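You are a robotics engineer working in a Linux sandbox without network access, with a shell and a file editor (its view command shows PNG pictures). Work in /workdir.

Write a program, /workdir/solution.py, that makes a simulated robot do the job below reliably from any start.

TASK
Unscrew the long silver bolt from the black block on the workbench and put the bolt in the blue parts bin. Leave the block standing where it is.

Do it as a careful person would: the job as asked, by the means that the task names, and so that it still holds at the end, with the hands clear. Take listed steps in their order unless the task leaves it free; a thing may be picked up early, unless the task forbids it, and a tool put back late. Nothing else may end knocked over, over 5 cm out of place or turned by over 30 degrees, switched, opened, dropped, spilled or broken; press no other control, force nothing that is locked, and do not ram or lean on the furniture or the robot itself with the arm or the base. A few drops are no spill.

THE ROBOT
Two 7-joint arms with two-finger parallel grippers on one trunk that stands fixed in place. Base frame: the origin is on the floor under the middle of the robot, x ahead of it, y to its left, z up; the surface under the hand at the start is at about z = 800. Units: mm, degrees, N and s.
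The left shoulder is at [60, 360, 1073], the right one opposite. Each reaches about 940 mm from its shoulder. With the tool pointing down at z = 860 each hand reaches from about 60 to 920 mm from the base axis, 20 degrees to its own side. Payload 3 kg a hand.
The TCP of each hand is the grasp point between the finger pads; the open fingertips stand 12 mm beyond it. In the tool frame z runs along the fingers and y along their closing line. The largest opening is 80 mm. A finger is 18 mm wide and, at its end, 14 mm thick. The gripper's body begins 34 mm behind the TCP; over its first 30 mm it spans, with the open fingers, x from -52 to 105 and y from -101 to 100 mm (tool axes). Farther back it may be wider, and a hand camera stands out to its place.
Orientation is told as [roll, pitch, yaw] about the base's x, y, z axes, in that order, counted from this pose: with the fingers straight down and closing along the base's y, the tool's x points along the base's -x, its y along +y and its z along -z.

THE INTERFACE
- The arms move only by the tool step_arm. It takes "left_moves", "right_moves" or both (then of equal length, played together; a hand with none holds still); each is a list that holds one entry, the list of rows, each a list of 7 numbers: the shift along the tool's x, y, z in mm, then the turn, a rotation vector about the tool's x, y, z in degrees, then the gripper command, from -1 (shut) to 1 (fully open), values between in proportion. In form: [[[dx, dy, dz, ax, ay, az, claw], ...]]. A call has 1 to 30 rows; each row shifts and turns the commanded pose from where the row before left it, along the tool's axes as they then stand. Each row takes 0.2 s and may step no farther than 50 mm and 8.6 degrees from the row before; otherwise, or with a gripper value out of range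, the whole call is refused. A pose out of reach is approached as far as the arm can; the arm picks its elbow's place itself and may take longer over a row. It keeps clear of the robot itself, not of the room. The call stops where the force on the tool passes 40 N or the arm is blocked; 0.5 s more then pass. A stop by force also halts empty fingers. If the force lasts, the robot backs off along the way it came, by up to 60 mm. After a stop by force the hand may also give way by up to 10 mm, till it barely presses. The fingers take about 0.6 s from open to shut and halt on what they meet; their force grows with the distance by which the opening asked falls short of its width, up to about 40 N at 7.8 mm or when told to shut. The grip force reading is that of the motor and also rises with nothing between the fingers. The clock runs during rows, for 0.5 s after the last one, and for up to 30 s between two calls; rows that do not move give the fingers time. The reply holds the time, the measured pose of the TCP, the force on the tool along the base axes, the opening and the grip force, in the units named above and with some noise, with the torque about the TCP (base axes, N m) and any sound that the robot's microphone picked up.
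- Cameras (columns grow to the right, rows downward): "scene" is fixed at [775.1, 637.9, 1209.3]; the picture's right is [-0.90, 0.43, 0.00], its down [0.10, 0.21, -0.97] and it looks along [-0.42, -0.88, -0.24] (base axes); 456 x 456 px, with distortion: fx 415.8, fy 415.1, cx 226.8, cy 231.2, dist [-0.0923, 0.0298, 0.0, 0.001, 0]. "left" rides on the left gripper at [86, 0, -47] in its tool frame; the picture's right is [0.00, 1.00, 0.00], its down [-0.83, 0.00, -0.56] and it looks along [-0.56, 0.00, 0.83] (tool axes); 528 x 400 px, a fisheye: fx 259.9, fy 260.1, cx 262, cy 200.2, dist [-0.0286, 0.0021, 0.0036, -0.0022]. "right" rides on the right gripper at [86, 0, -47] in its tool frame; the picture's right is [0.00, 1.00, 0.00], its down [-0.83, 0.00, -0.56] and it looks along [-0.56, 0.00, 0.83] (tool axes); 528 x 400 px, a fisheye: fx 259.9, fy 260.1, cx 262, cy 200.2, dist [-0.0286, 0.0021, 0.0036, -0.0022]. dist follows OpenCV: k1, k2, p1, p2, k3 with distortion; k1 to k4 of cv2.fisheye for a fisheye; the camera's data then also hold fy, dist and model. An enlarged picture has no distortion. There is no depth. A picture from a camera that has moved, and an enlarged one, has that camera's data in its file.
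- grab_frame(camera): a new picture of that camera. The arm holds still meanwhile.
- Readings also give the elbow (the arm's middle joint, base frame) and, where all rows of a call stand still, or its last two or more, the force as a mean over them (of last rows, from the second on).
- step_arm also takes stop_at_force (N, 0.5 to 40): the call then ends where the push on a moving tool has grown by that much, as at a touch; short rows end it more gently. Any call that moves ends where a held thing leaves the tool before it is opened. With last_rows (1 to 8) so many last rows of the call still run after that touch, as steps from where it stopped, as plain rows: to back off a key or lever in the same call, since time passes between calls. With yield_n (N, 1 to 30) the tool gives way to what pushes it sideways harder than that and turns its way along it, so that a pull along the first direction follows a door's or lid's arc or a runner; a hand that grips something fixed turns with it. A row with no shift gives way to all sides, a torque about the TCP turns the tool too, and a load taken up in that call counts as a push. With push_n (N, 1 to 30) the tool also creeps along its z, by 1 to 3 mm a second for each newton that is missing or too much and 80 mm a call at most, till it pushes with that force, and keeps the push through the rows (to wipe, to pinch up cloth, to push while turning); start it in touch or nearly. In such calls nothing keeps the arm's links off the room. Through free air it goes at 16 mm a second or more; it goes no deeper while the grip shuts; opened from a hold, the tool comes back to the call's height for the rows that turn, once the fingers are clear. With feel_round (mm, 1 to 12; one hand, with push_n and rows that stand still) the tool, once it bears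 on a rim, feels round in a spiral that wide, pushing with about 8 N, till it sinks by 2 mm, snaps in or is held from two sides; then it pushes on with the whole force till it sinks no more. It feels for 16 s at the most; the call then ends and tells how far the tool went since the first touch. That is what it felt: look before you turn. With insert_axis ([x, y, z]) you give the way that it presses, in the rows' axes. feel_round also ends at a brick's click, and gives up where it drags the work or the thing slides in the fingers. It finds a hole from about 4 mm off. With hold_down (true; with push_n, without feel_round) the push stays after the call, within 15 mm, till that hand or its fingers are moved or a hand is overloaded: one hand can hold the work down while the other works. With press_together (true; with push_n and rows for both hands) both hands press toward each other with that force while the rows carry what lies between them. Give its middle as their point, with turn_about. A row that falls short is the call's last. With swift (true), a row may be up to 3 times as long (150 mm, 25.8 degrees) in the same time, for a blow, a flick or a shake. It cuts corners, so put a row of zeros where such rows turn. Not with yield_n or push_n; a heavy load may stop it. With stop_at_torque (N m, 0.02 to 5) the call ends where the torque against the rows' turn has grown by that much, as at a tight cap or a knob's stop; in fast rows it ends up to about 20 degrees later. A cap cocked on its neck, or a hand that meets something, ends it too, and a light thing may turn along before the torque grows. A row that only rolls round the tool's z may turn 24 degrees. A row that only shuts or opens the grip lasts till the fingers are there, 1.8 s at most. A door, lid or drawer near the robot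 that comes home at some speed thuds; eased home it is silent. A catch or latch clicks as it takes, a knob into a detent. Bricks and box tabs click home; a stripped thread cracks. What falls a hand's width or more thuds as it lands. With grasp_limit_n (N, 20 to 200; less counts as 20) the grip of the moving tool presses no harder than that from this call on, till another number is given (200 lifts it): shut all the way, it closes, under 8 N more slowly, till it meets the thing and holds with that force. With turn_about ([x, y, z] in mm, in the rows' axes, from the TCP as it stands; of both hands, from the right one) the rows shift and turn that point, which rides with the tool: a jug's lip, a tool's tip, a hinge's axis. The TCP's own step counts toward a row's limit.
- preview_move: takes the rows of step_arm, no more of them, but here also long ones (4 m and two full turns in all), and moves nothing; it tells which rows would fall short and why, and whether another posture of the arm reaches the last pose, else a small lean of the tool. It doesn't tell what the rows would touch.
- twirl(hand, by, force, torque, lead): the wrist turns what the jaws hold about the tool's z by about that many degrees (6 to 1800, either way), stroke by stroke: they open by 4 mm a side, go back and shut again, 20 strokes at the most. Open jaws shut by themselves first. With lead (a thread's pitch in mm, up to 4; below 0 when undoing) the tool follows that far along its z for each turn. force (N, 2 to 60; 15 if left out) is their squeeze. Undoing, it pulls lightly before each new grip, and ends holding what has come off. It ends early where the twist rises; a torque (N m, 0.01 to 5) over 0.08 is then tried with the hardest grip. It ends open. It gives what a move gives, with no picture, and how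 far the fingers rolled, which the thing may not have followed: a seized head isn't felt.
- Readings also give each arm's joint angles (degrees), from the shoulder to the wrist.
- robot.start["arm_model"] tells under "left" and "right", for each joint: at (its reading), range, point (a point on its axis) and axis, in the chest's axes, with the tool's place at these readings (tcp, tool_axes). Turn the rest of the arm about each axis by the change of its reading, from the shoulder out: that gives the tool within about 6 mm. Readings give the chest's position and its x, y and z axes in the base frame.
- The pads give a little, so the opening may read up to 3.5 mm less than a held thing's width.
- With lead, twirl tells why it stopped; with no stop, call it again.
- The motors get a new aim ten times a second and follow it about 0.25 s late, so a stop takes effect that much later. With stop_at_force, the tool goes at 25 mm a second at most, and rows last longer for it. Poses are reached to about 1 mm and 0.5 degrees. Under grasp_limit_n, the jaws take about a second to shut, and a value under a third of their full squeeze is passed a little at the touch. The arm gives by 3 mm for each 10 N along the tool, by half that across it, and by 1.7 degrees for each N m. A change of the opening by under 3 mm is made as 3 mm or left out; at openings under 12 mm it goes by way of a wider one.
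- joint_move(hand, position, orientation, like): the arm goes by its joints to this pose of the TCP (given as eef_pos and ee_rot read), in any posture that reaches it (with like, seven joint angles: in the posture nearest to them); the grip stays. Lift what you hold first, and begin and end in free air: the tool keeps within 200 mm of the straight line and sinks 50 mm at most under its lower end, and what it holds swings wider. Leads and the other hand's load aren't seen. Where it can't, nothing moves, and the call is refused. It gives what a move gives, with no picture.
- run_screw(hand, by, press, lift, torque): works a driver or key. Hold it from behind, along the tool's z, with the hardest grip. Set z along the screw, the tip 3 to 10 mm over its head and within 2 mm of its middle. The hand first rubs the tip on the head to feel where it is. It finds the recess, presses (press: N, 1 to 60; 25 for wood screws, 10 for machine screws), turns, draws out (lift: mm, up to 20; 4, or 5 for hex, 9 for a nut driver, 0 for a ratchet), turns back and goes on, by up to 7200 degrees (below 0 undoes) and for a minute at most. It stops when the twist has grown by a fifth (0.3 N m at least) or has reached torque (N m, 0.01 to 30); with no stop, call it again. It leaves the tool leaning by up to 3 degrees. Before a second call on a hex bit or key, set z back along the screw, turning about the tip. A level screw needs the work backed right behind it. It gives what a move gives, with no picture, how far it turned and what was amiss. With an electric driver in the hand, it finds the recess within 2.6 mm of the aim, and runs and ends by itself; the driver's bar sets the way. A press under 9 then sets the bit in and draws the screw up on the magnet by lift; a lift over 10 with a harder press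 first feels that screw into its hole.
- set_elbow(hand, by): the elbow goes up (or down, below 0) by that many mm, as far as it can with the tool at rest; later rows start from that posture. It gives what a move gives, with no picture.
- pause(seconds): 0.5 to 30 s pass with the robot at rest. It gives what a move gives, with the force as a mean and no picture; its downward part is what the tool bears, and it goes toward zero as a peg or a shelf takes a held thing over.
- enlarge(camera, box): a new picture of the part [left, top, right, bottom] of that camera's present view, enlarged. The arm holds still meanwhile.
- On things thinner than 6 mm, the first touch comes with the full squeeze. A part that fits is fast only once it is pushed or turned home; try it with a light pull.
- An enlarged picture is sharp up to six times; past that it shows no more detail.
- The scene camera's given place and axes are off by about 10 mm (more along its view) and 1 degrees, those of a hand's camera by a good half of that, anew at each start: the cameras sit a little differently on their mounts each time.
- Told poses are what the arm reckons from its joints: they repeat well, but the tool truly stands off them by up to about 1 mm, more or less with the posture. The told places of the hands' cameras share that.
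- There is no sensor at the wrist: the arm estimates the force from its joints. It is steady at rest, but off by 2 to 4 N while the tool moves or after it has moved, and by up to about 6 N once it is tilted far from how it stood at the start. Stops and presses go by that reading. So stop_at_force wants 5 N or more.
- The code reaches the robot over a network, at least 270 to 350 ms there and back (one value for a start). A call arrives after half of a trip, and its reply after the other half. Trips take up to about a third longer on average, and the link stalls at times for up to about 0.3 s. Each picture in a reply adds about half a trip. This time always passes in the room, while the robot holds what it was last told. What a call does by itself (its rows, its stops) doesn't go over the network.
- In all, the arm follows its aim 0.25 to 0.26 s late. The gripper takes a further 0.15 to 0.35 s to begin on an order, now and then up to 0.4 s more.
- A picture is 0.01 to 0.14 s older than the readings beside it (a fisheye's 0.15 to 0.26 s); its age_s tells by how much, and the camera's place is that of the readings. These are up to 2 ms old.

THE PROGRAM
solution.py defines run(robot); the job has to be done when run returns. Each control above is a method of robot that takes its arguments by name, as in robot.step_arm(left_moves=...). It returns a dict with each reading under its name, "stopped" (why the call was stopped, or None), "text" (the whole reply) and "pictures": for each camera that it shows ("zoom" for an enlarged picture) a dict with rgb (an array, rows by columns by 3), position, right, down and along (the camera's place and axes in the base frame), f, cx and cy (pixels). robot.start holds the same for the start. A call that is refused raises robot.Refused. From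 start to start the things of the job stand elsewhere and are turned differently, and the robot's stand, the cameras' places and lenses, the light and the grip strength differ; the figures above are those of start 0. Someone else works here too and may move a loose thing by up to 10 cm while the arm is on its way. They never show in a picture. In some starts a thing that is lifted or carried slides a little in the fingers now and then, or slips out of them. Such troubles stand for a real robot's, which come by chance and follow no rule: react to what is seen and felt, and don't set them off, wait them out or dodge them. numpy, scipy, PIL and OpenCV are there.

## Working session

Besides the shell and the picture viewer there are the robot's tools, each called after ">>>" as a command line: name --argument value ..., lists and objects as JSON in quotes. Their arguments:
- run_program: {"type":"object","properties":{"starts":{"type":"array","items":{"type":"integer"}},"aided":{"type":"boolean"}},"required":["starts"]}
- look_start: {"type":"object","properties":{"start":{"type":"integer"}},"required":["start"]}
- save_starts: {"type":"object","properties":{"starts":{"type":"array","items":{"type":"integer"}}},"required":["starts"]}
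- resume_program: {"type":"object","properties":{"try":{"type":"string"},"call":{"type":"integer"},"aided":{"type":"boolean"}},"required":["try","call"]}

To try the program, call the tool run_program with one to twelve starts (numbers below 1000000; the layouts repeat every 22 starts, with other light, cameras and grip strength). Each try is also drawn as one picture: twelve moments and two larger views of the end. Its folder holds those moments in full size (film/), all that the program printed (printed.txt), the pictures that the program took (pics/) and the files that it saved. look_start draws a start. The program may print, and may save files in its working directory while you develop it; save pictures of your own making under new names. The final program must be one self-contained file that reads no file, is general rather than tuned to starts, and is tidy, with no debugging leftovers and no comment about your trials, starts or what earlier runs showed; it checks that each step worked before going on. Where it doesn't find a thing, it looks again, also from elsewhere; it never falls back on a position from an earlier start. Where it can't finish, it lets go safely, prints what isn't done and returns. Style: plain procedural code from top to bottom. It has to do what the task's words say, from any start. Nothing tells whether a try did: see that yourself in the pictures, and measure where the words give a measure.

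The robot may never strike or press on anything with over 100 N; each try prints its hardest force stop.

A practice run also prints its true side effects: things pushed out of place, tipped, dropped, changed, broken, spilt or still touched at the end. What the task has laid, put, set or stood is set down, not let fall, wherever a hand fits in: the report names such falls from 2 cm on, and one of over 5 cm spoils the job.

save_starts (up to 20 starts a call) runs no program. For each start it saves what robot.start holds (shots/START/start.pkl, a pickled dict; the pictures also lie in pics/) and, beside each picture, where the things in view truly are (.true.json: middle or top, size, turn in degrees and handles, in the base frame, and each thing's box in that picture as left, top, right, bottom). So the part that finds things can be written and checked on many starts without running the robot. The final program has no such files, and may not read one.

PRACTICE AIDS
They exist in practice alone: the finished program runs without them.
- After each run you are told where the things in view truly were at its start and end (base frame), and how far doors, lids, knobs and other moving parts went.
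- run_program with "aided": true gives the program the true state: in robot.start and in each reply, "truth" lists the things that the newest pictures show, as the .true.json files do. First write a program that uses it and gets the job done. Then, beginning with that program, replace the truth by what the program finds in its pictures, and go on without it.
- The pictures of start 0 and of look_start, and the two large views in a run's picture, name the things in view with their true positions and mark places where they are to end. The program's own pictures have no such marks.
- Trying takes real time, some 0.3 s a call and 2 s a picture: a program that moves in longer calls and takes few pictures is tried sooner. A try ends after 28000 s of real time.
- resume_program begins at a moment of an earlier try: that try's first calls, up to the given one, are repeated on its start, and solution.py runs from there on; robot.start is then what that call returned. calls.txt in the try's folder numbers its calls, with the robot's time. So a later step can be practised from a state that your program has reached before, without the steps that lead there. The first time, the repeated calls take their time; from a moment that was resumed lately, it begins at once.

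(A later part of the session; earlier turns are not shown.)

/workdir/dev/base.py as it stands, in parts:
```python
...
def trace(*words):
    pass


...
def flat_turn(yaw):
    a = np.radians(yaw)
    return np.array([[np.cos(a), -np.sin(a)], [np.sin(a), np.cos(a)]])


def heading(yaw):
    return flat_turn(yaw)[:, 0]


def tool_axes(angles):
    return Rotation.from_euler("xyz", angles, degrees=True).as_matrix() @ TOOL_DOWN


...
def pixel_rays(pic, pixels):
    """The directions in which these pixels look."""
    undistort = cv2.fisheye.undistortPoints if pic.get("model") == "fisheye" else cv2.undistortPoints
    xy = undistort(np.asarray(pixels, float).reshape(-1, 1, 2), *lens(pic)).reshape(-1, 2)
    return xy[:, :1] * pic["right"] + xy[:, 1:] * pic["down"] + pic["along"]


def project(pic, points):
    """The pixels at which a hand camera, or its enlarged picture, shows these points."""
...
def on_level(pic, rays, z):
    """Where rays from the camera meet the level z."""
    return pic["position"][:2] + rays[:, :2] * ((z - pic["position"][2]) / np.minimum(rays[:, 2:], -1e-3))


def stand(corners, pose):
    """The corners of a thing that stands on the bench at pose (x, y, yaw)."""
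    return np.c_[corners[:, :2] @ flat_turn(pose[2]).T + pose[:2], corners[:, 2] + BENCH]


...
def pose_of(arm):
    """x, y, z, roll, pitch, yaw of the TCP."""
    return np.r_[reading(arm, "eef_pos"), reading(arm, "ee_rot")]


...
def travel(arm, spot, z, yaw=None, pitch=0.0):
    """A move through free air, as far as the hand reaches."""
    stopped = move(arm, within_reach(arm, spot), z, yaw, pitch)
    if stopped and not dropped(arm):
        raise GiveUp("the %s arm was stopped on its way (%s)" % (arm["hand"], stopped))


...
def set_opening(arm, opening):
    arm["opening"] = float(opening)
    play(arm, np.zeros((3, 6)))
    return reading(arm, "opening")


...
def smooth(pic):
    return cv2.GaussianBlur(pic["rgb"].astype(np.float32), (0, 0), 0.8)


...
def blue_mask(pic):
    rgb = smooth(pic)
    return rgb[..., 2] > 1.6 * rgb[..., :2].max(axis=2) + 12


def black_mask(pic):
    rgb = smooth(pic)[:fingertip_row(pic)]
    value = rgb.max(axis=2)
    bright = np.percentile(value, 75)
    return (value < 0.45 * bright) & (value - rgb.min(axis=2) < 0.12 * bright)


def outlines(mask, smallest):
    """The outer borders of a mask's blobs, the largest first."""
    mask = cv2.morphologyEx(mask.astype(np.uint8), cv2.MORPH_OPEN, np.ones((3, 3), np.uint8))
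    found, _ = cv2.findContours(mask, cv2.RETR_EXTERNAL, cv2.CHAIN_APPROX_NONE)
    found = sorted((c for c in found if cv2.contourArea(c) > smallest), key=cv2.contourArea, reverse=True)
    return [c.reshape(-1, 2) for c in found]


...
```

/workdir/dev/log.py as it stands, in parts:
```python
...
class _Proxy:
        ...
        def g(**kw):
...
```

View /tmp/m.png

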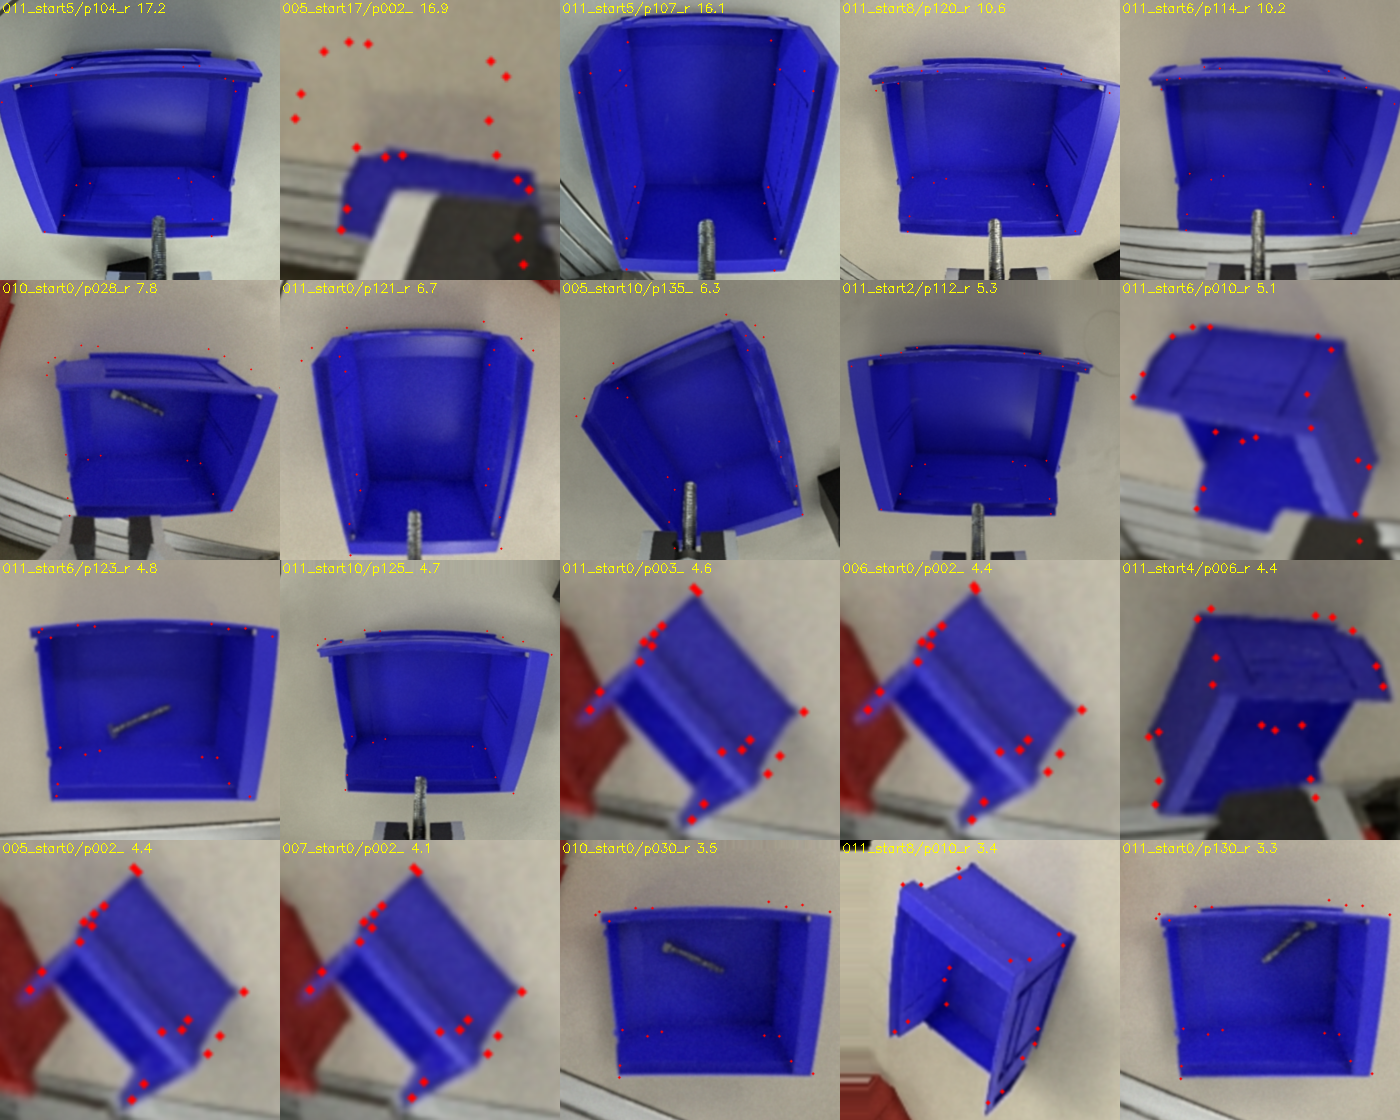

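```bash
cd /workdir && for s in 0 1 2 3 4 5 6 7 8 9 10; do echo -n "$s "; grep -h "# located" runs/011_start$s/log.txt | sed 's/   # located//' | python3 -c "
import sys,re
t=sys.stdin.read(); g=re.findall(r'\[([^\]]*)\]',t)
print([[round(float(x),1) for x in a.split()] for a in (g[0],g[2])])"; done
```

```text
0 [[461.6, 81.7, 8.1, -0.2], [898.3, 899.0, 897.8]]
1 [[511.9, 81.9, -4.6, -2.0], [906.3, 907.0, 905.8]]
2 [[463.5, 133.3, 0.1, 0.5], [908.2, 909.0, 908.1]]
3 [[462.2, 81.5, 6.9, 2.2], [903.5, 903.8, 904.0]]
4 [[462.2, 132.9, 10.0, -6.2], [900.7, 901.1, 901.0]]
5 [[463.0, 83.7, -0.3, -1.0], [915.2, 915.9, 914.8]]
6 [[462.0, 33.3, -0.0, -0.6], [912.0, 912.6, 911.5]]
7 [[462.6, 133.0, -6.5, -3.2], [912.4, 913.5, 912.9]]
8 [[461.8, 31.9, -4.3, 4.3], [913.1, 913.4, 912.7]]
9 [[513.4, 83.3, -0.1, -0.4], [906.3, 906.8, 906.2]]
10 [[513.0, 132.0, 3.0, -6.6], [901.5, 901.6, 901.9]]
```

```bash
cd /workdir && cat > dev/t_shape.py <<'E'

def run(robot):
    arm = {"robot": robot, "hand": "left", "now": robot.start, "opening": 80.0}
    arm["aim"] = pose_of(arm)
    sc = robot.start["pictures"]["scene"]
    v = np.degrees(np.arctan2(sc["along"][1], sc["along"][0]))
    spot = np.array(sc["position"][:2]) + 480 * heading(v)
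    set_opening(arm, 22)
    for yaw in (v + 90, v + 180):
        travel(arm, spot, sc["position"][2] - 50, yaw)
        travel(arm, spot, sc["position"][2] - 50, yaw)
        d = pose_of(arm)[:3] + [0, 0, 70] - sc["position"]
        u, w = sc["cx"] + sc["f"] * (d @ sc["right"]) / (d @ sc["along"]), sc["cy"] + sc["f"] * (d @ sc["down"]) / (d @ sc["along"])
        robot.enlarge(camera="scene", box=[int(u - 115), max(0, int(w - 115)), int(u + 115), int(w + 115)])
        trace(pose_of(arm).tolist())
E
cat dev/base.py dev/t_shape.py dev/log.py > solution.py
```

```text
(no output)
```

>>> run_program --starts '[4]' --aided true

```text
start 4: the program ran to its end; ended at 12 s after 7 calls; force stops 0; side effects: none; picture: runs/012_start4/film.png
truly, at the start (base frame, mm): long bolt middle [463.0, 132.0, 880.0], turned -90.0 degrees; parts bin middle [672.0, 35.0, 838.0], turned 174.0 degrees; test block middle [470.0, 150.0, 834.0], turned -90.0 degrees; vise release button middle [816.0, 177.0, 848.0], slid to -0.0 (shut 0.0, open 6.0)
truly, at the end (base frame, mm): long bolt middle [463.0, 132.0, 880.0], turned -90.0 degrees; parts bin middle [672.0, 35.0, 838.0], turned 174.0 degrees
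truly, parts that move: vise release button slides from 0 (shut) to 6 (open) mm: -0 at the start, -0 to -0 on the way, -0 at the end
```

```bash
cd /workdir && cat > /tmp/g.py <<'E'
import pickle, glob, numpy as np, cv2, sys
sys.path.insert(0,'dev'); import base as B
poses=[eval(l[4:]) for l in open('runs/012_start4/log.txt') if l.startswith('   # [')]
ims=[]
for k,(f,p) in enumerate(zip(sorted(glob.glob('runs/012_start4/p*zoom.pkl')),poses)):
    pic,_=pickle.load(open(f,'rb')); s=760/pic['rgb'].shape[0]; im=cv2.resize(pic['rgb'],None,fx=s,fy=s)
    A=B.tool_axes(p[3:]); p=np.array(p)
    for a in range(-120,121,20):
        for z in range(-200,21,20):
            q=B.project(pic,p[:3]+A[:,k]*a+A[:,2]*z)[0]*s
            cv2.circle(im,(int(q[0]),int(q[1])),2 if (a,z)!=(0,0) else 5,(255,0,0) if a>=0 else (0,255,0),-1)
    ims.append(im)
cv2.imwrite('/tmp/m.png',np.hstack([i[:760,:760] for i in ims])[...,::-1])
E
python3 /tmp/g.py
```

```text
(no output)
```

View /tmp/m.png

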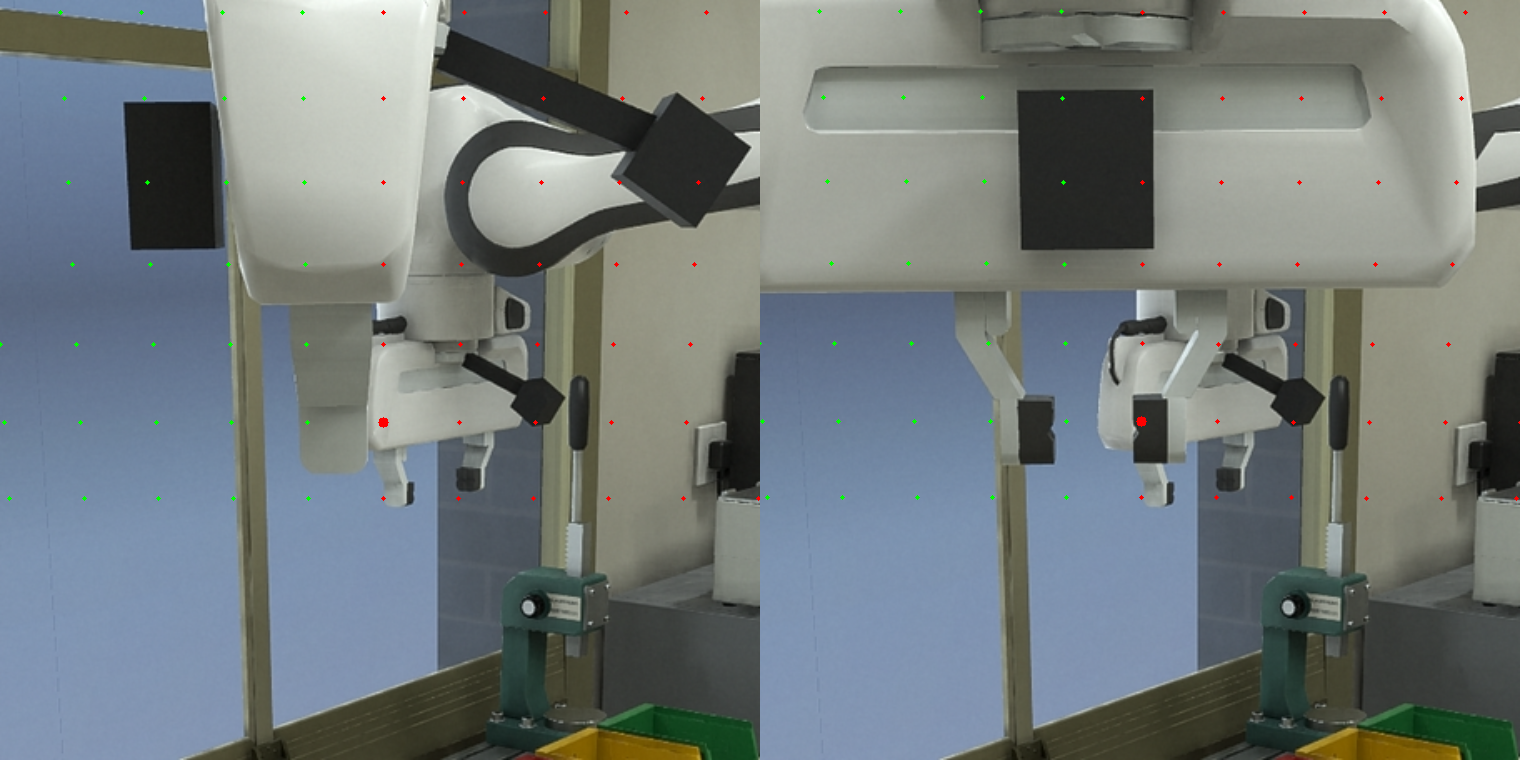

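```bash
cd /workdir && ls runs/011_start4/p12* runs/011_start7/p1[12]* && python3 - <<'E'
import pickle, cv2, numpy as np
fs=['runs/011_start4/p121_left.pkl','runs/011_start4/p122_zoom.pkl','runs/011_start7/p119_right.pkl','runs/011_start7/p120_zoom.pkl']
ims=[pickle.load(open(f,'rb'))[0]['rgb'] for f in fs]
print([i.shape for i in ims])
ims=[cv2.resize(i,(int(i.shape[1]*450/i.shape[0]),450)) for i in ims]
cv2.imwrite('/tmp/m.png',np.vstack([np.hstack(ims[:2])[:,:1040],np.hstack(ims[2:])[:,:1040]])[...,::-1])
E
```

```text
runs/011_start4/p121_left.pkl
runs/011_start4/p122_zoom.pkl
runs/011_start7/p110_right.pkl
runs/011_start7/p113_right.pkl
runs/011_start7/p115_right.pkl
runs/011_start7/p119_right.pkl
runs/011_start7/p120_zoom.pkl
[(400, 528, 3), (528, 528, 3), (400, 528, 3), (528, 528, 3)]
```

View /tmp/m.png

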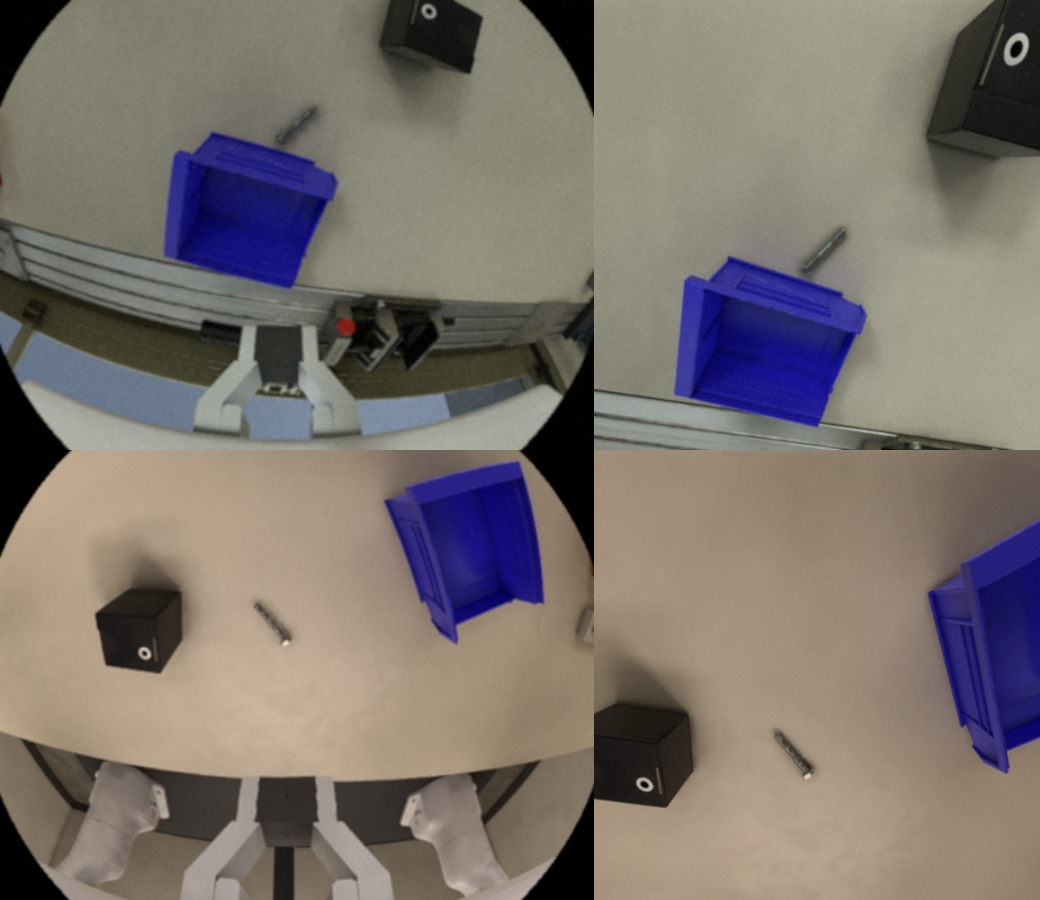

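```bash
cd /workdir && cat > /tmp/g.py <<'E'
import pickle, glob, numpy as np, cv2, sys, re
sys.path.insert(0,'dev'); import base as B
tiles=[]
for s in (3,4,5,10):
    d='runs/011_start%d'%s
    L=open(d+'/log.txt').read().split('\n')
    i=[k for k,l in enumerate(L) if l.startswith('   # change')][0]
    ns=[int(l.split()[0]) for l in L[:i] if 'grab_frame' in l][-2:]
    a,b=[pickle.load(open(glob.glob(d+'/p%03d_*'%n)[0],'rb'))[0] for n in ns]
    print(s,np.array(b['position'])-a['position'])
    im=b['rgb'].copy(); x=B.black_mask(a)^B.black_mask(b); im[:len(x)][x]=(255,0,0); tiles.append(im)
cv2.imwrite('/tmp/m.png',np.vstack([np.hstack(tiles[:2]),np.hstack(tiles[2:])])[...,::-1])
E
python3 /tmp/g.py; grep -n "T " runs/011_start3/log.txt | awk '{print $1,$9,$10,$11}' | uniq -f1 | head
```

```text
3 [-0.4  0.1  7.3]
4 [-1.  -0.1  7.3]
5 [-0.4 -0.7  8. ]
10 [0.1 0.2 7.7]
1: bin [379, -33,
153: bin [320, -83,
```

View /tmp/m.png

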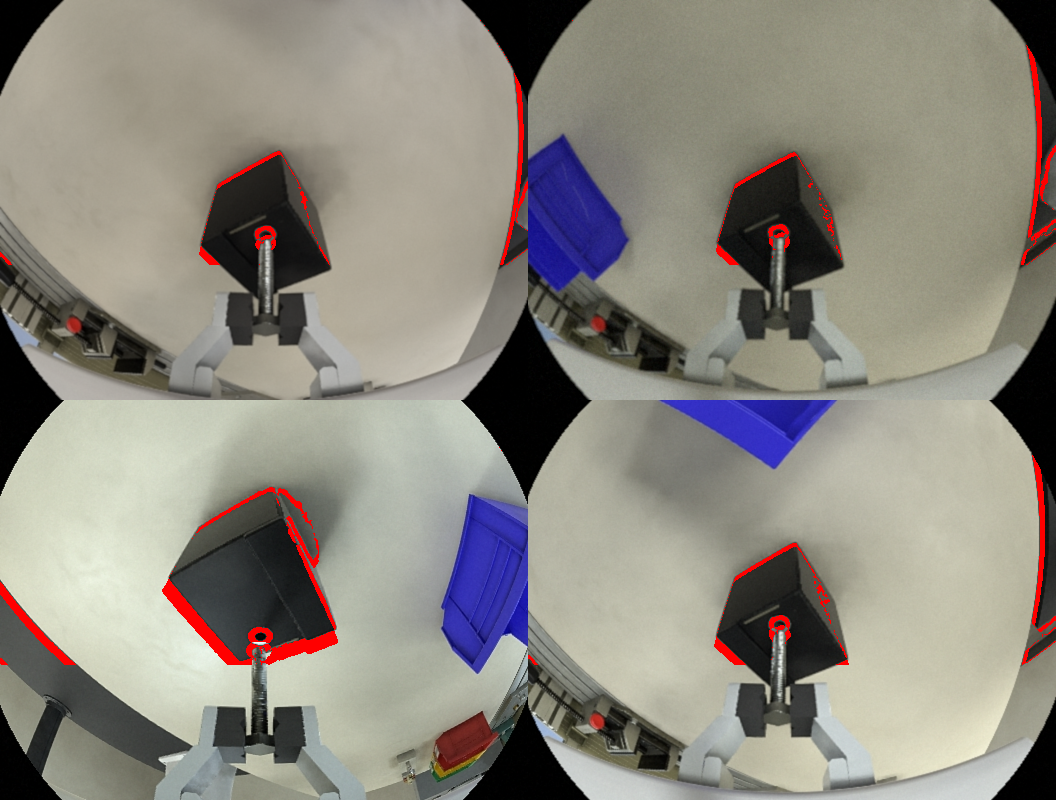

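```bash
cd /workdir && grep -n "T " runs/011_start3/log.txt | awk -F'[:;]' '{print $1, $3}' | tr '\n' '|' | cut -c1-900; echo; grep -l -i "change\|lift" runs/00[6-9]*/log.txt runs/010*/log.txt; ls runs/009_start0/*.pkl runs/008_start0/*.pkl runs/010_start0/*.pkl | tr '\n' ' ' | sed 's/runs\///g'
```

```text
1  bin [379, -33, 838] y24 t0|7  bin [379, -33, 838] y24 t0|15  bin [379, -33, 838] y24 t0|23  bin [379, -33, 838] y24 t0|28  bin [379, -33, 838] y24 t0|33  bin [379, -33, 838] y24 t0|38  bin [379, -33, 838] y24 t0|43  bin [379, -33, 838] y24 t0|48  bin [379, -33, 838] y24 t0|53  bin [379, -33, 838] y24 t0|70  bin [379, -33, 838] y24 t0|81  bin [379, -33, 838] y24 t0|93  bin [379, -33, 838] y24 t0|105  bin [379, -33, 838] y24 t0|117  bin [379, -33, 838] y24 t0|129  bin [379, -33, 838] y24 t0|141  bin [379, -33, 838] y24 t0|153  bin [320, -83, 838] y23 t0|165  bin [320, -83, 838] y23 t0|177  bin [320, -83, 838] y23 t0|189  bin [320, -83, 838] y23 t0|201  bin [320, -83, 838] y23 t0|213  bin [320, -83, 838] y23 t0|219  bin [320, -83, 838] y23 t0|223  bin [320, -83, 838] y23 t0|230  bin [320, -83, 838] y23 t0|233  bin [320, -83, 838] y23 t0|238  bin [320, -83, 838] y23 t0|247  bin [320, -83,

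runs/006_start0/log.txt
runs/006_start10/log.txt
runs/007_start0/log.txt
runs/007_start10/log.txt
runs/010_start0/log.txt
008_start0/p002_right.pkl 008_start0/p005_right.pkl 008_start0/p007_right.pkl 008_start0/p009_right.pkl 009_start0/p002_right.pkl 009_start0/p005_right.pkl 009_start0/p007_right.pkl 009_start0/p009_right.pkl 010_start0/p002_right.pkl 010_start0/p004_right.pkl 010_start0/p006_right.pkl 010_start0/p008_right.pkl 010_start0/p010_right.pkl 010_start0/p012_right.pkl 010_start0/p014_right.pkl 010_start0/p016_right.pkl 010_start0/p018_right.pkl 010_start0/p020_right.pkl 010_start0/p022_right.pkl 010_start0/p024_right.pkl 010_start0/p026_right.pkl 010_start0/p028_right.pkl 010_start0/p030_right.pkl 
```

```bash
cd /workdir && sed -n '140,154p' runs/011_start3/log.txt | grep -v lag | cut -c1-170; cat > /tmp/g.py <<'E'
import pickle, glob, numpy as np, cv2, sys, re
sys.path.insert(0,'dev'); import base as B
def shift(a,b,hole):
    ga,gb=[B.smooth(p).mean(axis=2) for p in (a,b)]
    (u,v),(u2,v2)=B.project(a,hole)[0].astype(int),B.project(b,hole)[0]
    m=cv2.matchTemplate(gb[v-55:v+15,u-30:u+30],ga[v-20:v,u-20:u+20],cv2.TM_CCOEFF_NORMED)
    r,c=np.unravel_index(m.argmax(),m.shape)
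    return (c-10,r-35),round(float(m.max()),2),round(v2-v,1), np.hstack([ga[v-40:v+30,u-30:u+30],gb[v-40:v+30,u-30:u+30]])
tiles=[]
for s in range(11):
    d='runs/011_start%d'%s
    L=open(d+'/log.txt').read().split('\n')
    i=[k for k,l in enumerate(L) if l.startswith('   # change')][0]
    ns=[int(l.split()[0]) for l in L[:i] if 'grab_frame' in l][-2:]
    loc=[l for l in L if l.startswith('   # located')][0]; g=re.findall(r'\[([^\]]*)\]',loc); sol=np.array(g[0].split(),float); top=np.mean(np.array(g[2].split(),float))
    pics=[pickle.load(open(glob.glob(d+'/p%03d_*'%n)[0],'rb'))[0] for n in ns]
    for p in pics:
        yaw=np.degrees(np.arctan2(p['right'][1],p['right'][0]))-90
        p['position']=np.array(p['position'])+np.r_[-B.flat_turn(yaw)@sol[2:],904.5-top]
    r=shift(*pics,np.r_[sol[:2],865.5]); print(s,r[:3]); tiles.append(r[3])
P=[pickle.load(open('runs/009_start0/p%03d_right.pkl'%n,'rb'))[0] for n in (2,5,7,9)]
Q=[pickle.load(open('runs/008_start0/p%03d_right.pkl'%n,'rb'))[0] for n in (2,5,7,9)]
for S in (P,Q):
    for p in S:
        yaw=np.degrees(np.arctan2(p['right'][1],p['right'][0]))-90
        p['position']=np.array(p['position'])+np.r_[-B.flat_turn(yaw)@[8.1,-.2],6.1]
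    for p in S[1:]:
        r=shift(S[0],p,np.array([461.6,81.7,865.5])); print(round(p['position'][2]-S[0]['position'][2],1),r[:3]); tiles.append(r[3])
tiles.append(tiles[0]*0)
cv2.imwrite('/tmp/m.png',cv2.resize(np.vstack([np.hstack(tiles[i:i+6]) for i in (0,6,12)]),None,fx=2,fy=2))
E
python3 /tmp/g.py
```

```text
71 grab_frame l {}
   T bolt [463, 82, 884] y90 t0; bin [379, -33, 838] y24 t0; block [470, 99, 834] y-88 t0
   # fit 8 [462.9  96.2 183.4] [1.2, inf, inf]
72 165.4 step_arm l {'left_moves': 3} [461.2, 82.1, 906.1] [0.0, -0.2, -179.8] F [0.3, -0.5, -0.7] o 10.3 29.7 j7 -142.0    
73 172.1 step_arm l {'left_moves': 29, 'push_n': 8} [463.2, 82.0, 906.4] [-0.2, 0.0, 60.1] F [-2.4, 1.3, 8.8] o 10.3 29.8 j7 95.8    
   # rise 240 0.3
74 174.2 step_arm l {'left_moves': 3} [463.1, 82.3, 906.3] [-0.1, 0.1, 60.1] F [-1.1, -0.7, -0.4] o 21.2 0.2 j7 95.7    
75 181.1 step_arm l {'left_moves': 30} [462.2, 81.6, 903.0] [0.0, -0.3, -172.1] F [0.5, -1.1, -0.1] o 21.2 0.0 j7 -134.1    
76 182.2 step_arm l {'left_moves': 1} [461.9, 81.4, 903.0] [0.0, -0.2, -179.8] F [0.8, -0.9, 0.2] o 21.2 0.1 j7 -141.4    
77 183.3 step_arm l {'left_moves': 1} [462.2, 81.8, 907.6] [0.0, -0.2, -179.6] F [0.5, -1.0, -0.9] o 21.2 0.1 j7 -141.7    
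78 grab_frame l {}
   T bolt [463, 82, 885] y-30 t0; bin [320, -83, 838] y23 t0; block [470, 99, 834] y-89 t0
   # fit 8 [462.9  96.2 183.3] [1.2, inf, inf]
0 ((np.int64(1), np.int64(-11)), 0.94, np.float64(-10.5))
1 ((np.int64(0), np.int64(-9)), 0.93, np.float64(-9.0))
2 ((np.int64(1), np.int64(-11)), 0.93, np.float64(-9.2))
3 ((np.int64(0), np.int64(5)), 0.72, np.float64(-9.2))
4 ((np.int64(-1), np.int64(5)), 0.72, np.float64(-8.4))
5 ((np.int64(2), np.int64(-14)), 0.91, np.float64(-13.6))
6 ((np.int64(2), np.int64(-12)), 0.93, np.float64(-11.6))
7 ((np.int64(0), np.int64(-11)), 0.9, np.float64(-10.3))
8 ((np.int64(0), np.int64(-13)), 0.91, np.float64(-12.2))
9 ((np.int64(0), np.int64(-11)), 0.91, np.float64(-9.4))
10 ((np.int64(0), np.int64(-10)), 0.75, np.float64(-8.8))
2.7 ((np.int64(0), np.int64(0)), 1.0, np.float64(-3.7))
7.8 ((np.int64(0), np.int64(0)), 0.99, np.float64(-10.5))
13.3 ((np.int64(0), np.int64(0)), 0.99, np.float64(-17.7))
4.0 ((np.int64(0), np.int64(-6)), 0.91, np.float64(-4.2))
7.5 ((np.int64(1), np.int64(-10)), 0.92, np.float64(-8.7))
13.4 ((np.int64(1), np.int64(-17)), 0.91, np.float64(-15.7))[ WARN:0@0.452] global loadsave.cpp:1063 imwrite_ Unsupported depth image for selected encoder is fallbacked to CV_8U.
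```

View /tmp/m.png

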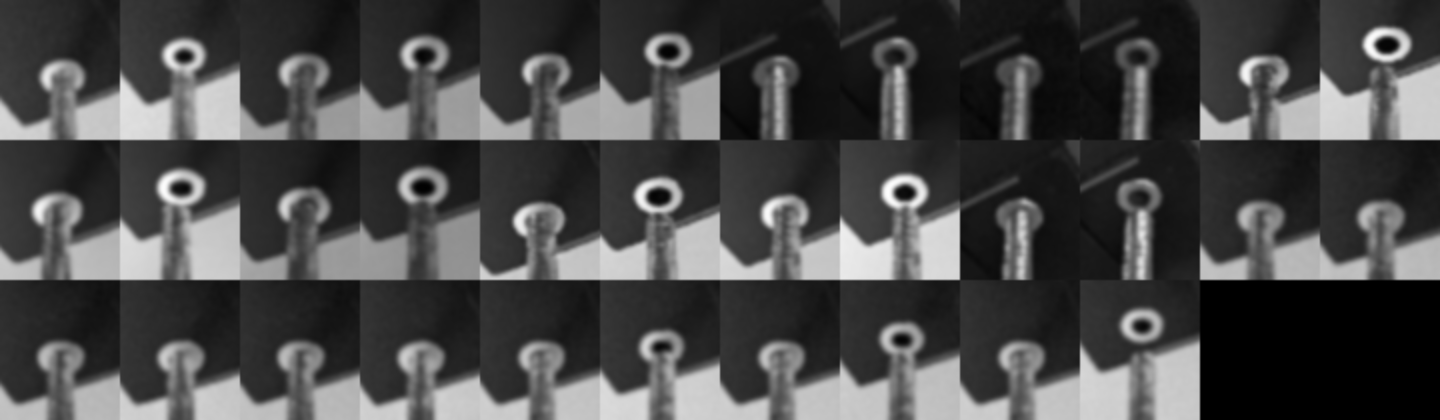

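```bash
cd /workdir && cat > dev/bincal.py <<'E'
import sys, glob, pickle, re, numpy as np, cv2
sys.path.insert(0,'dev')
import base as B
from scipy.optimize import least_squares
data=[]
for d in sorted(glob.glob('runs/011_start*')):
  L=open(d+'/log.txt').read().split('\n')
  loc=[l for l in L if l.startswith('   # located')][0]; g=re.findall(r'\[([^\]]*)\]',loc); sol=np.array(g[0].split(),float); top=np.mean(np.array(g[2].split(),float))
  hand={'l':'left','r':'right'}[[l.split()[3] for l in L if 'push_n' in l][0]]
  for f in sorted(glob.glob(d+'/p*_%s.pkl'%hand)):
    pic,T=pickle.load(open(f,'rb'))
    yaw=np.degrees(np.arctan2(pic['right'][1],pic['right'][0]))-90
    pic['position']=np.array(pic['position'])+np.r_[-B.flat_turn(yaw)@sol[2:],904.5-top]
    t=[t for t in T if t['name']=='parts bin' and t['centre'][1]>-400]
    if not t: continue
    t=t[0]
    m=B.blue_mask(pic)
    c=B.project(pic,np.array(t['centre']))[0]
    os_=[o for o in B.outlines(m,300) if np.linalg.norm(o.mean(0)-c)<60]
    if not os_: continue
    o=os_[0]
    if o.min()<3 or o[:,0].max()>524 or o[:,1].max()>(300 if pic['position'][2]<1000 else 265) or np.linalg.norm(o-[262,200],axis=1).max()>250: continue
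    rays=B.pixel_rays(pic,o)
    ang=np.degrees(np.arccos(-(rays/np.linalg.norm(rays,axis=1)[:,None])[:,2]))
    if ang.max()>66: continue
    key=(f.split('/')[1],tuple(np.round(pic['position']/30)),tuple(np.round(np.array(pic['right'])*3)))
    if key in [d[0] for d in data]: continue
    data.append((key,f,pic['position'],rays,np.array([*t['centre'][:2],t['yaw']],float),pic,o))
print(len(data))
pickle.dump(data,open('/tmp/bindata.pkl','wb'))
compass=np.array([B.heading(a) for a in range(0,360,10)])
def ext(pos,rays): return (B.on_level({'position':pos},rays,838)@compass.T).max(0)
E=[ext(d[2],d[3]) for d in data]
def model(p):
    p=p.reshape(-1,3); return np.array([[s*x,y,z] for x,y,z in p for s in(-1,1)])
p0=np.array([[46,54,0],[51,69,66],[51,69,76],[51,-52,76],[51,-62,55],[46,-69,40],[46,-66,14],[46,-42,0],[52,-35,5],[52,45,5]],float)
n=p0.size
def res(v):
    M=model(v[:n]); P=v[n:].reshape(-1,3); r=[]
    for d,e,p in zip(data,E,P):
        dist=np.linalg.norm(d[2]-[*d[4][:2],838])
        r.append((ext(d[2],B.stand(M,d[4]+p)-d[2])-e)*250/dist)
        r.append(p*[.5*250/dist,.5*250/dist,1])
    r.append((v[:n]-p0.ravel())*0.1)
    return np.concatenate(r)
import scipy.sparse as sp
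S=sp.lil_matrix((39*len(data)+n,n+3*len(data)));S[:,:n]=1
for i in range(len(data)): S[39*i:39*i+39,n+3*i:n+3*i+3]=1
f=least_squares(res,np.r_[p0.ravel(),np.zeros(3*len(data))],jac_sparsity=S,loss='soft_l1',max_nfev=100)
np.set_printoptions(suppress=True,linewidth=200)
print(f.x[:n].reshape(-1,3).round(1))
r=res(f.x)[:-n].reshape(len(data),39)
print(np.sqrt((r[:,:36]**2).mean(1)).round(1))
print(f.x[n:].reshape(-1,3).std(0))
e=np.sqrt((r[:,:36]**2).mean(1)); M=model(f.x[:n]); P=f.x[n:].reshape(-1,3)
tiles=[]
for i in np.argsort([-len(d[3]) for d in data])[[0,1,2,5,8,12,16,20]]:
    pic=data[i][5]
    im=cv2.resize(np.uint8(np.clip(pic['rgb']*1.3,0,255)),None,fx=2,fy=2)
    px=B.project(pic,B.stand(M,data[i][4]+P[i]))*2
    for k,q in enumerate(px): cv2.circle(im,tuple(int(a) for a in q),3,(255,0,0) if k//2!=5 else (0,255,0),-1)
    c=(px.max(0)+px.min(0))/2; h=int(max(70,np.ptp(px,axis=0).max()*0.56))
    t=cv2.resize(cv2.getRectSubPix(im,(2*h,2*h),(float(c[0]),float(c[1]))),(380,380))
    cv2.putText(t,'%s %.1f'%(data[i][1][5:-8],e[i]),(2,12),0,0.42,(255,255,0)); tiles.append(t)
cv2.imwrite('/tmp/m.png',np.vstack([np.hstack(tiles[i:i+4]) for i in range(0,8,4)])[...,::-1])
E
python3 dev/bincal.py
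```

```text
25
[[ 47.2  57.   20.3]
 [ 50.8  67.3  75.4]
 [ 49.   67.6  76.2]
 [ 51.1 -55.7  75.2]
 [ 49.4 -60.3  65.8]
 [ 49.3 -67.   36.7]
 [ 45.3 -64.8  16. ]
 [ 46.  -42.    0. ]
 [ 51.3 -42.5   8.4]
 [ 51.3  48.1   4.4]]
[0.7 0.3 2.2 0.6 0.6 1.1 0.5 0.5 0.4 1.5 0.7 0.4 0.8 0.8 1.1 0.4 0.4 1.1 0.8 1.6 0.4 0.4 1.1 0.7 0.5]
[3.09738893 3.38972209 0.35026738]
```

View /tmp/m.png

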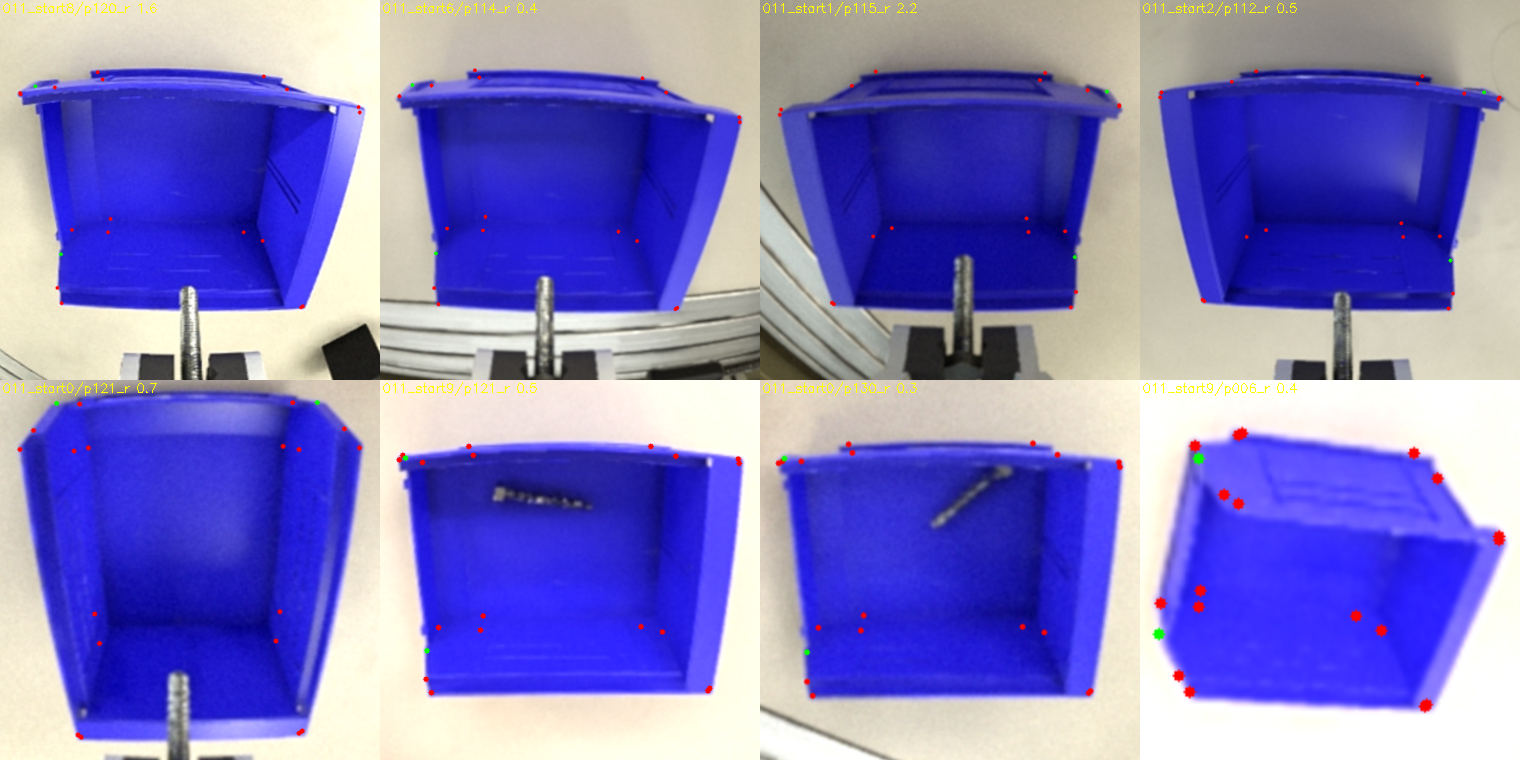

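```bash
cd /workdir && python3 - <<'E'
import json,glob,numpy as np
for s in range(22):
    T={}
    for f in glob.glob('shots/%d/pics/*.true.json'%s):
        j=json.load(open(f)); j=j if isinstance(j,list) else j.get('things',j)
        for t in j:
            if t['name']=='test block' or (t['name']=='parts bin' and t['centre'][1]>-400): T[t['name']]=t
    if len(T)<2: print(s,list(T)); continue
    b,k=T['parts bin'],T['test block']; c=np.array(b['centre'][:2]); out=c-[60,-360]; outl=c-[60,360]
    a=np.radians(b['yaw']); front=np.array([np.sin(a),-np.cos(a)])
    print(s,b['centre'],b['yaw'],'block',k['centre'][:2],'d %.0f'%np.linalg.norm(c-k['centre'][:2]),'rR %.0f rL %.0f'%(np.linalg.norm(out),np.linalg.norm(outl)),'front.out %.2f'%(front@out/np.linalg.norm(out)))
E
```

```text
0 [654.0, -297.0, 838.0] 27.0 block [470.0, 100.0] d 438 rR 597 rL 886 front.out 0.36
1 [708.0, -212.0, 838.0] -116.0 block [520.0, 100.0] d 364 rR 665 rL 864 front.out -0.78
2 [587.0, -221.0, 838.0] -66.0 block [470.0, 150.0] d 389 rR 545 rL 784 front.out -0.99
3 [379.0, -33.0, 838.0] 24.0 block [470.0, 100.0] d 161 rR 457 rL 506 front.out -0.37
4 [672.0, 35.0, 838.0] 174.0 block [470.0, 150.0] d 232 rR 728 rL 693 front.out 0.63
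5 [661.0, -7.0, 838.0] -25.0 block [470.0, 100.0] d 219 rR 697 rL 704 front.out -0.82
6 [669.0, -192.0, 838.0] -4.0 block [470.0, 50.0] d 313 rR 632 rL 822 front.out -0.33
7 [568.0, -139.0, 838.0] -60.0 block [470.0, 150.0] d 305 rR 554 rL 712 front.out -0.99
8 [497.0, -237.0, 838.0] 51.0 block [470.0, 50.0] d 288 rR 454 rL 740 front.out 0.58
9 [552.0, -96.0, 838.0] -7.0 block [520.0, 100.0] d 199 rR 558 rL 671 front.out -0.58
10 [430.0, -12.0, 838.0] -68.0 block [520.0, 150.0] d 185 rR 508 rL 525 front.out -0.93
11 [657.0, -160.0, 838.0] -13.0 block [470.0, 50.0] d 281 rR 630 rL 792 front.out -0.52
12 [656.0, -261.0, 838.0] -30.0 block [470.0, 100.0] d 406 rR 604 rL 861 front.out -0.64
13 [762.0, -222.0, 838.0] -79.0 block [520.0, 100.0] d 403 rR 715 rL 912 front.out -1.00
14 [618.0, -145.0, 838.0] -150.0 block [470.0, 100.0] d 286 rR 598 rL 753 front.out -0.16
15 [547.0, -145.0, 838.0] -173.0 block [520.0, 150.0] d 296 rR 532 rL 702 front.out 0.29
16 [764.0, -31.0, 838.0] 13.0 block [470.0, 100.0] d 322 rR 777 rL 805 front.out -0.21
17 [827.0, -79.0, 838.0] -7.0 block [470.0, 150.0] d 424 rR 817 rL 884 front.out -0.46
18 [505.0, -134.0, 838.0] -153.0 block [470.0, 100.0] d 237 rR 499 rL 665 front.out -0.00
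19 [677.0, -155.0, 838.0] -7.0 block [520.0, 100.0] d 299 rR 650 rL 804 front.out -0.43
20 [602.0, -94.0, 838.0] 159.0 block [470.0, 150.0] d 277 rR 604 rL 707 front.out 0.73
21 [558.0, -202.0, 838.0] 179.0 block [470.0, 50.0] d 267 rR 522 rL 751 front.out 0.32
```

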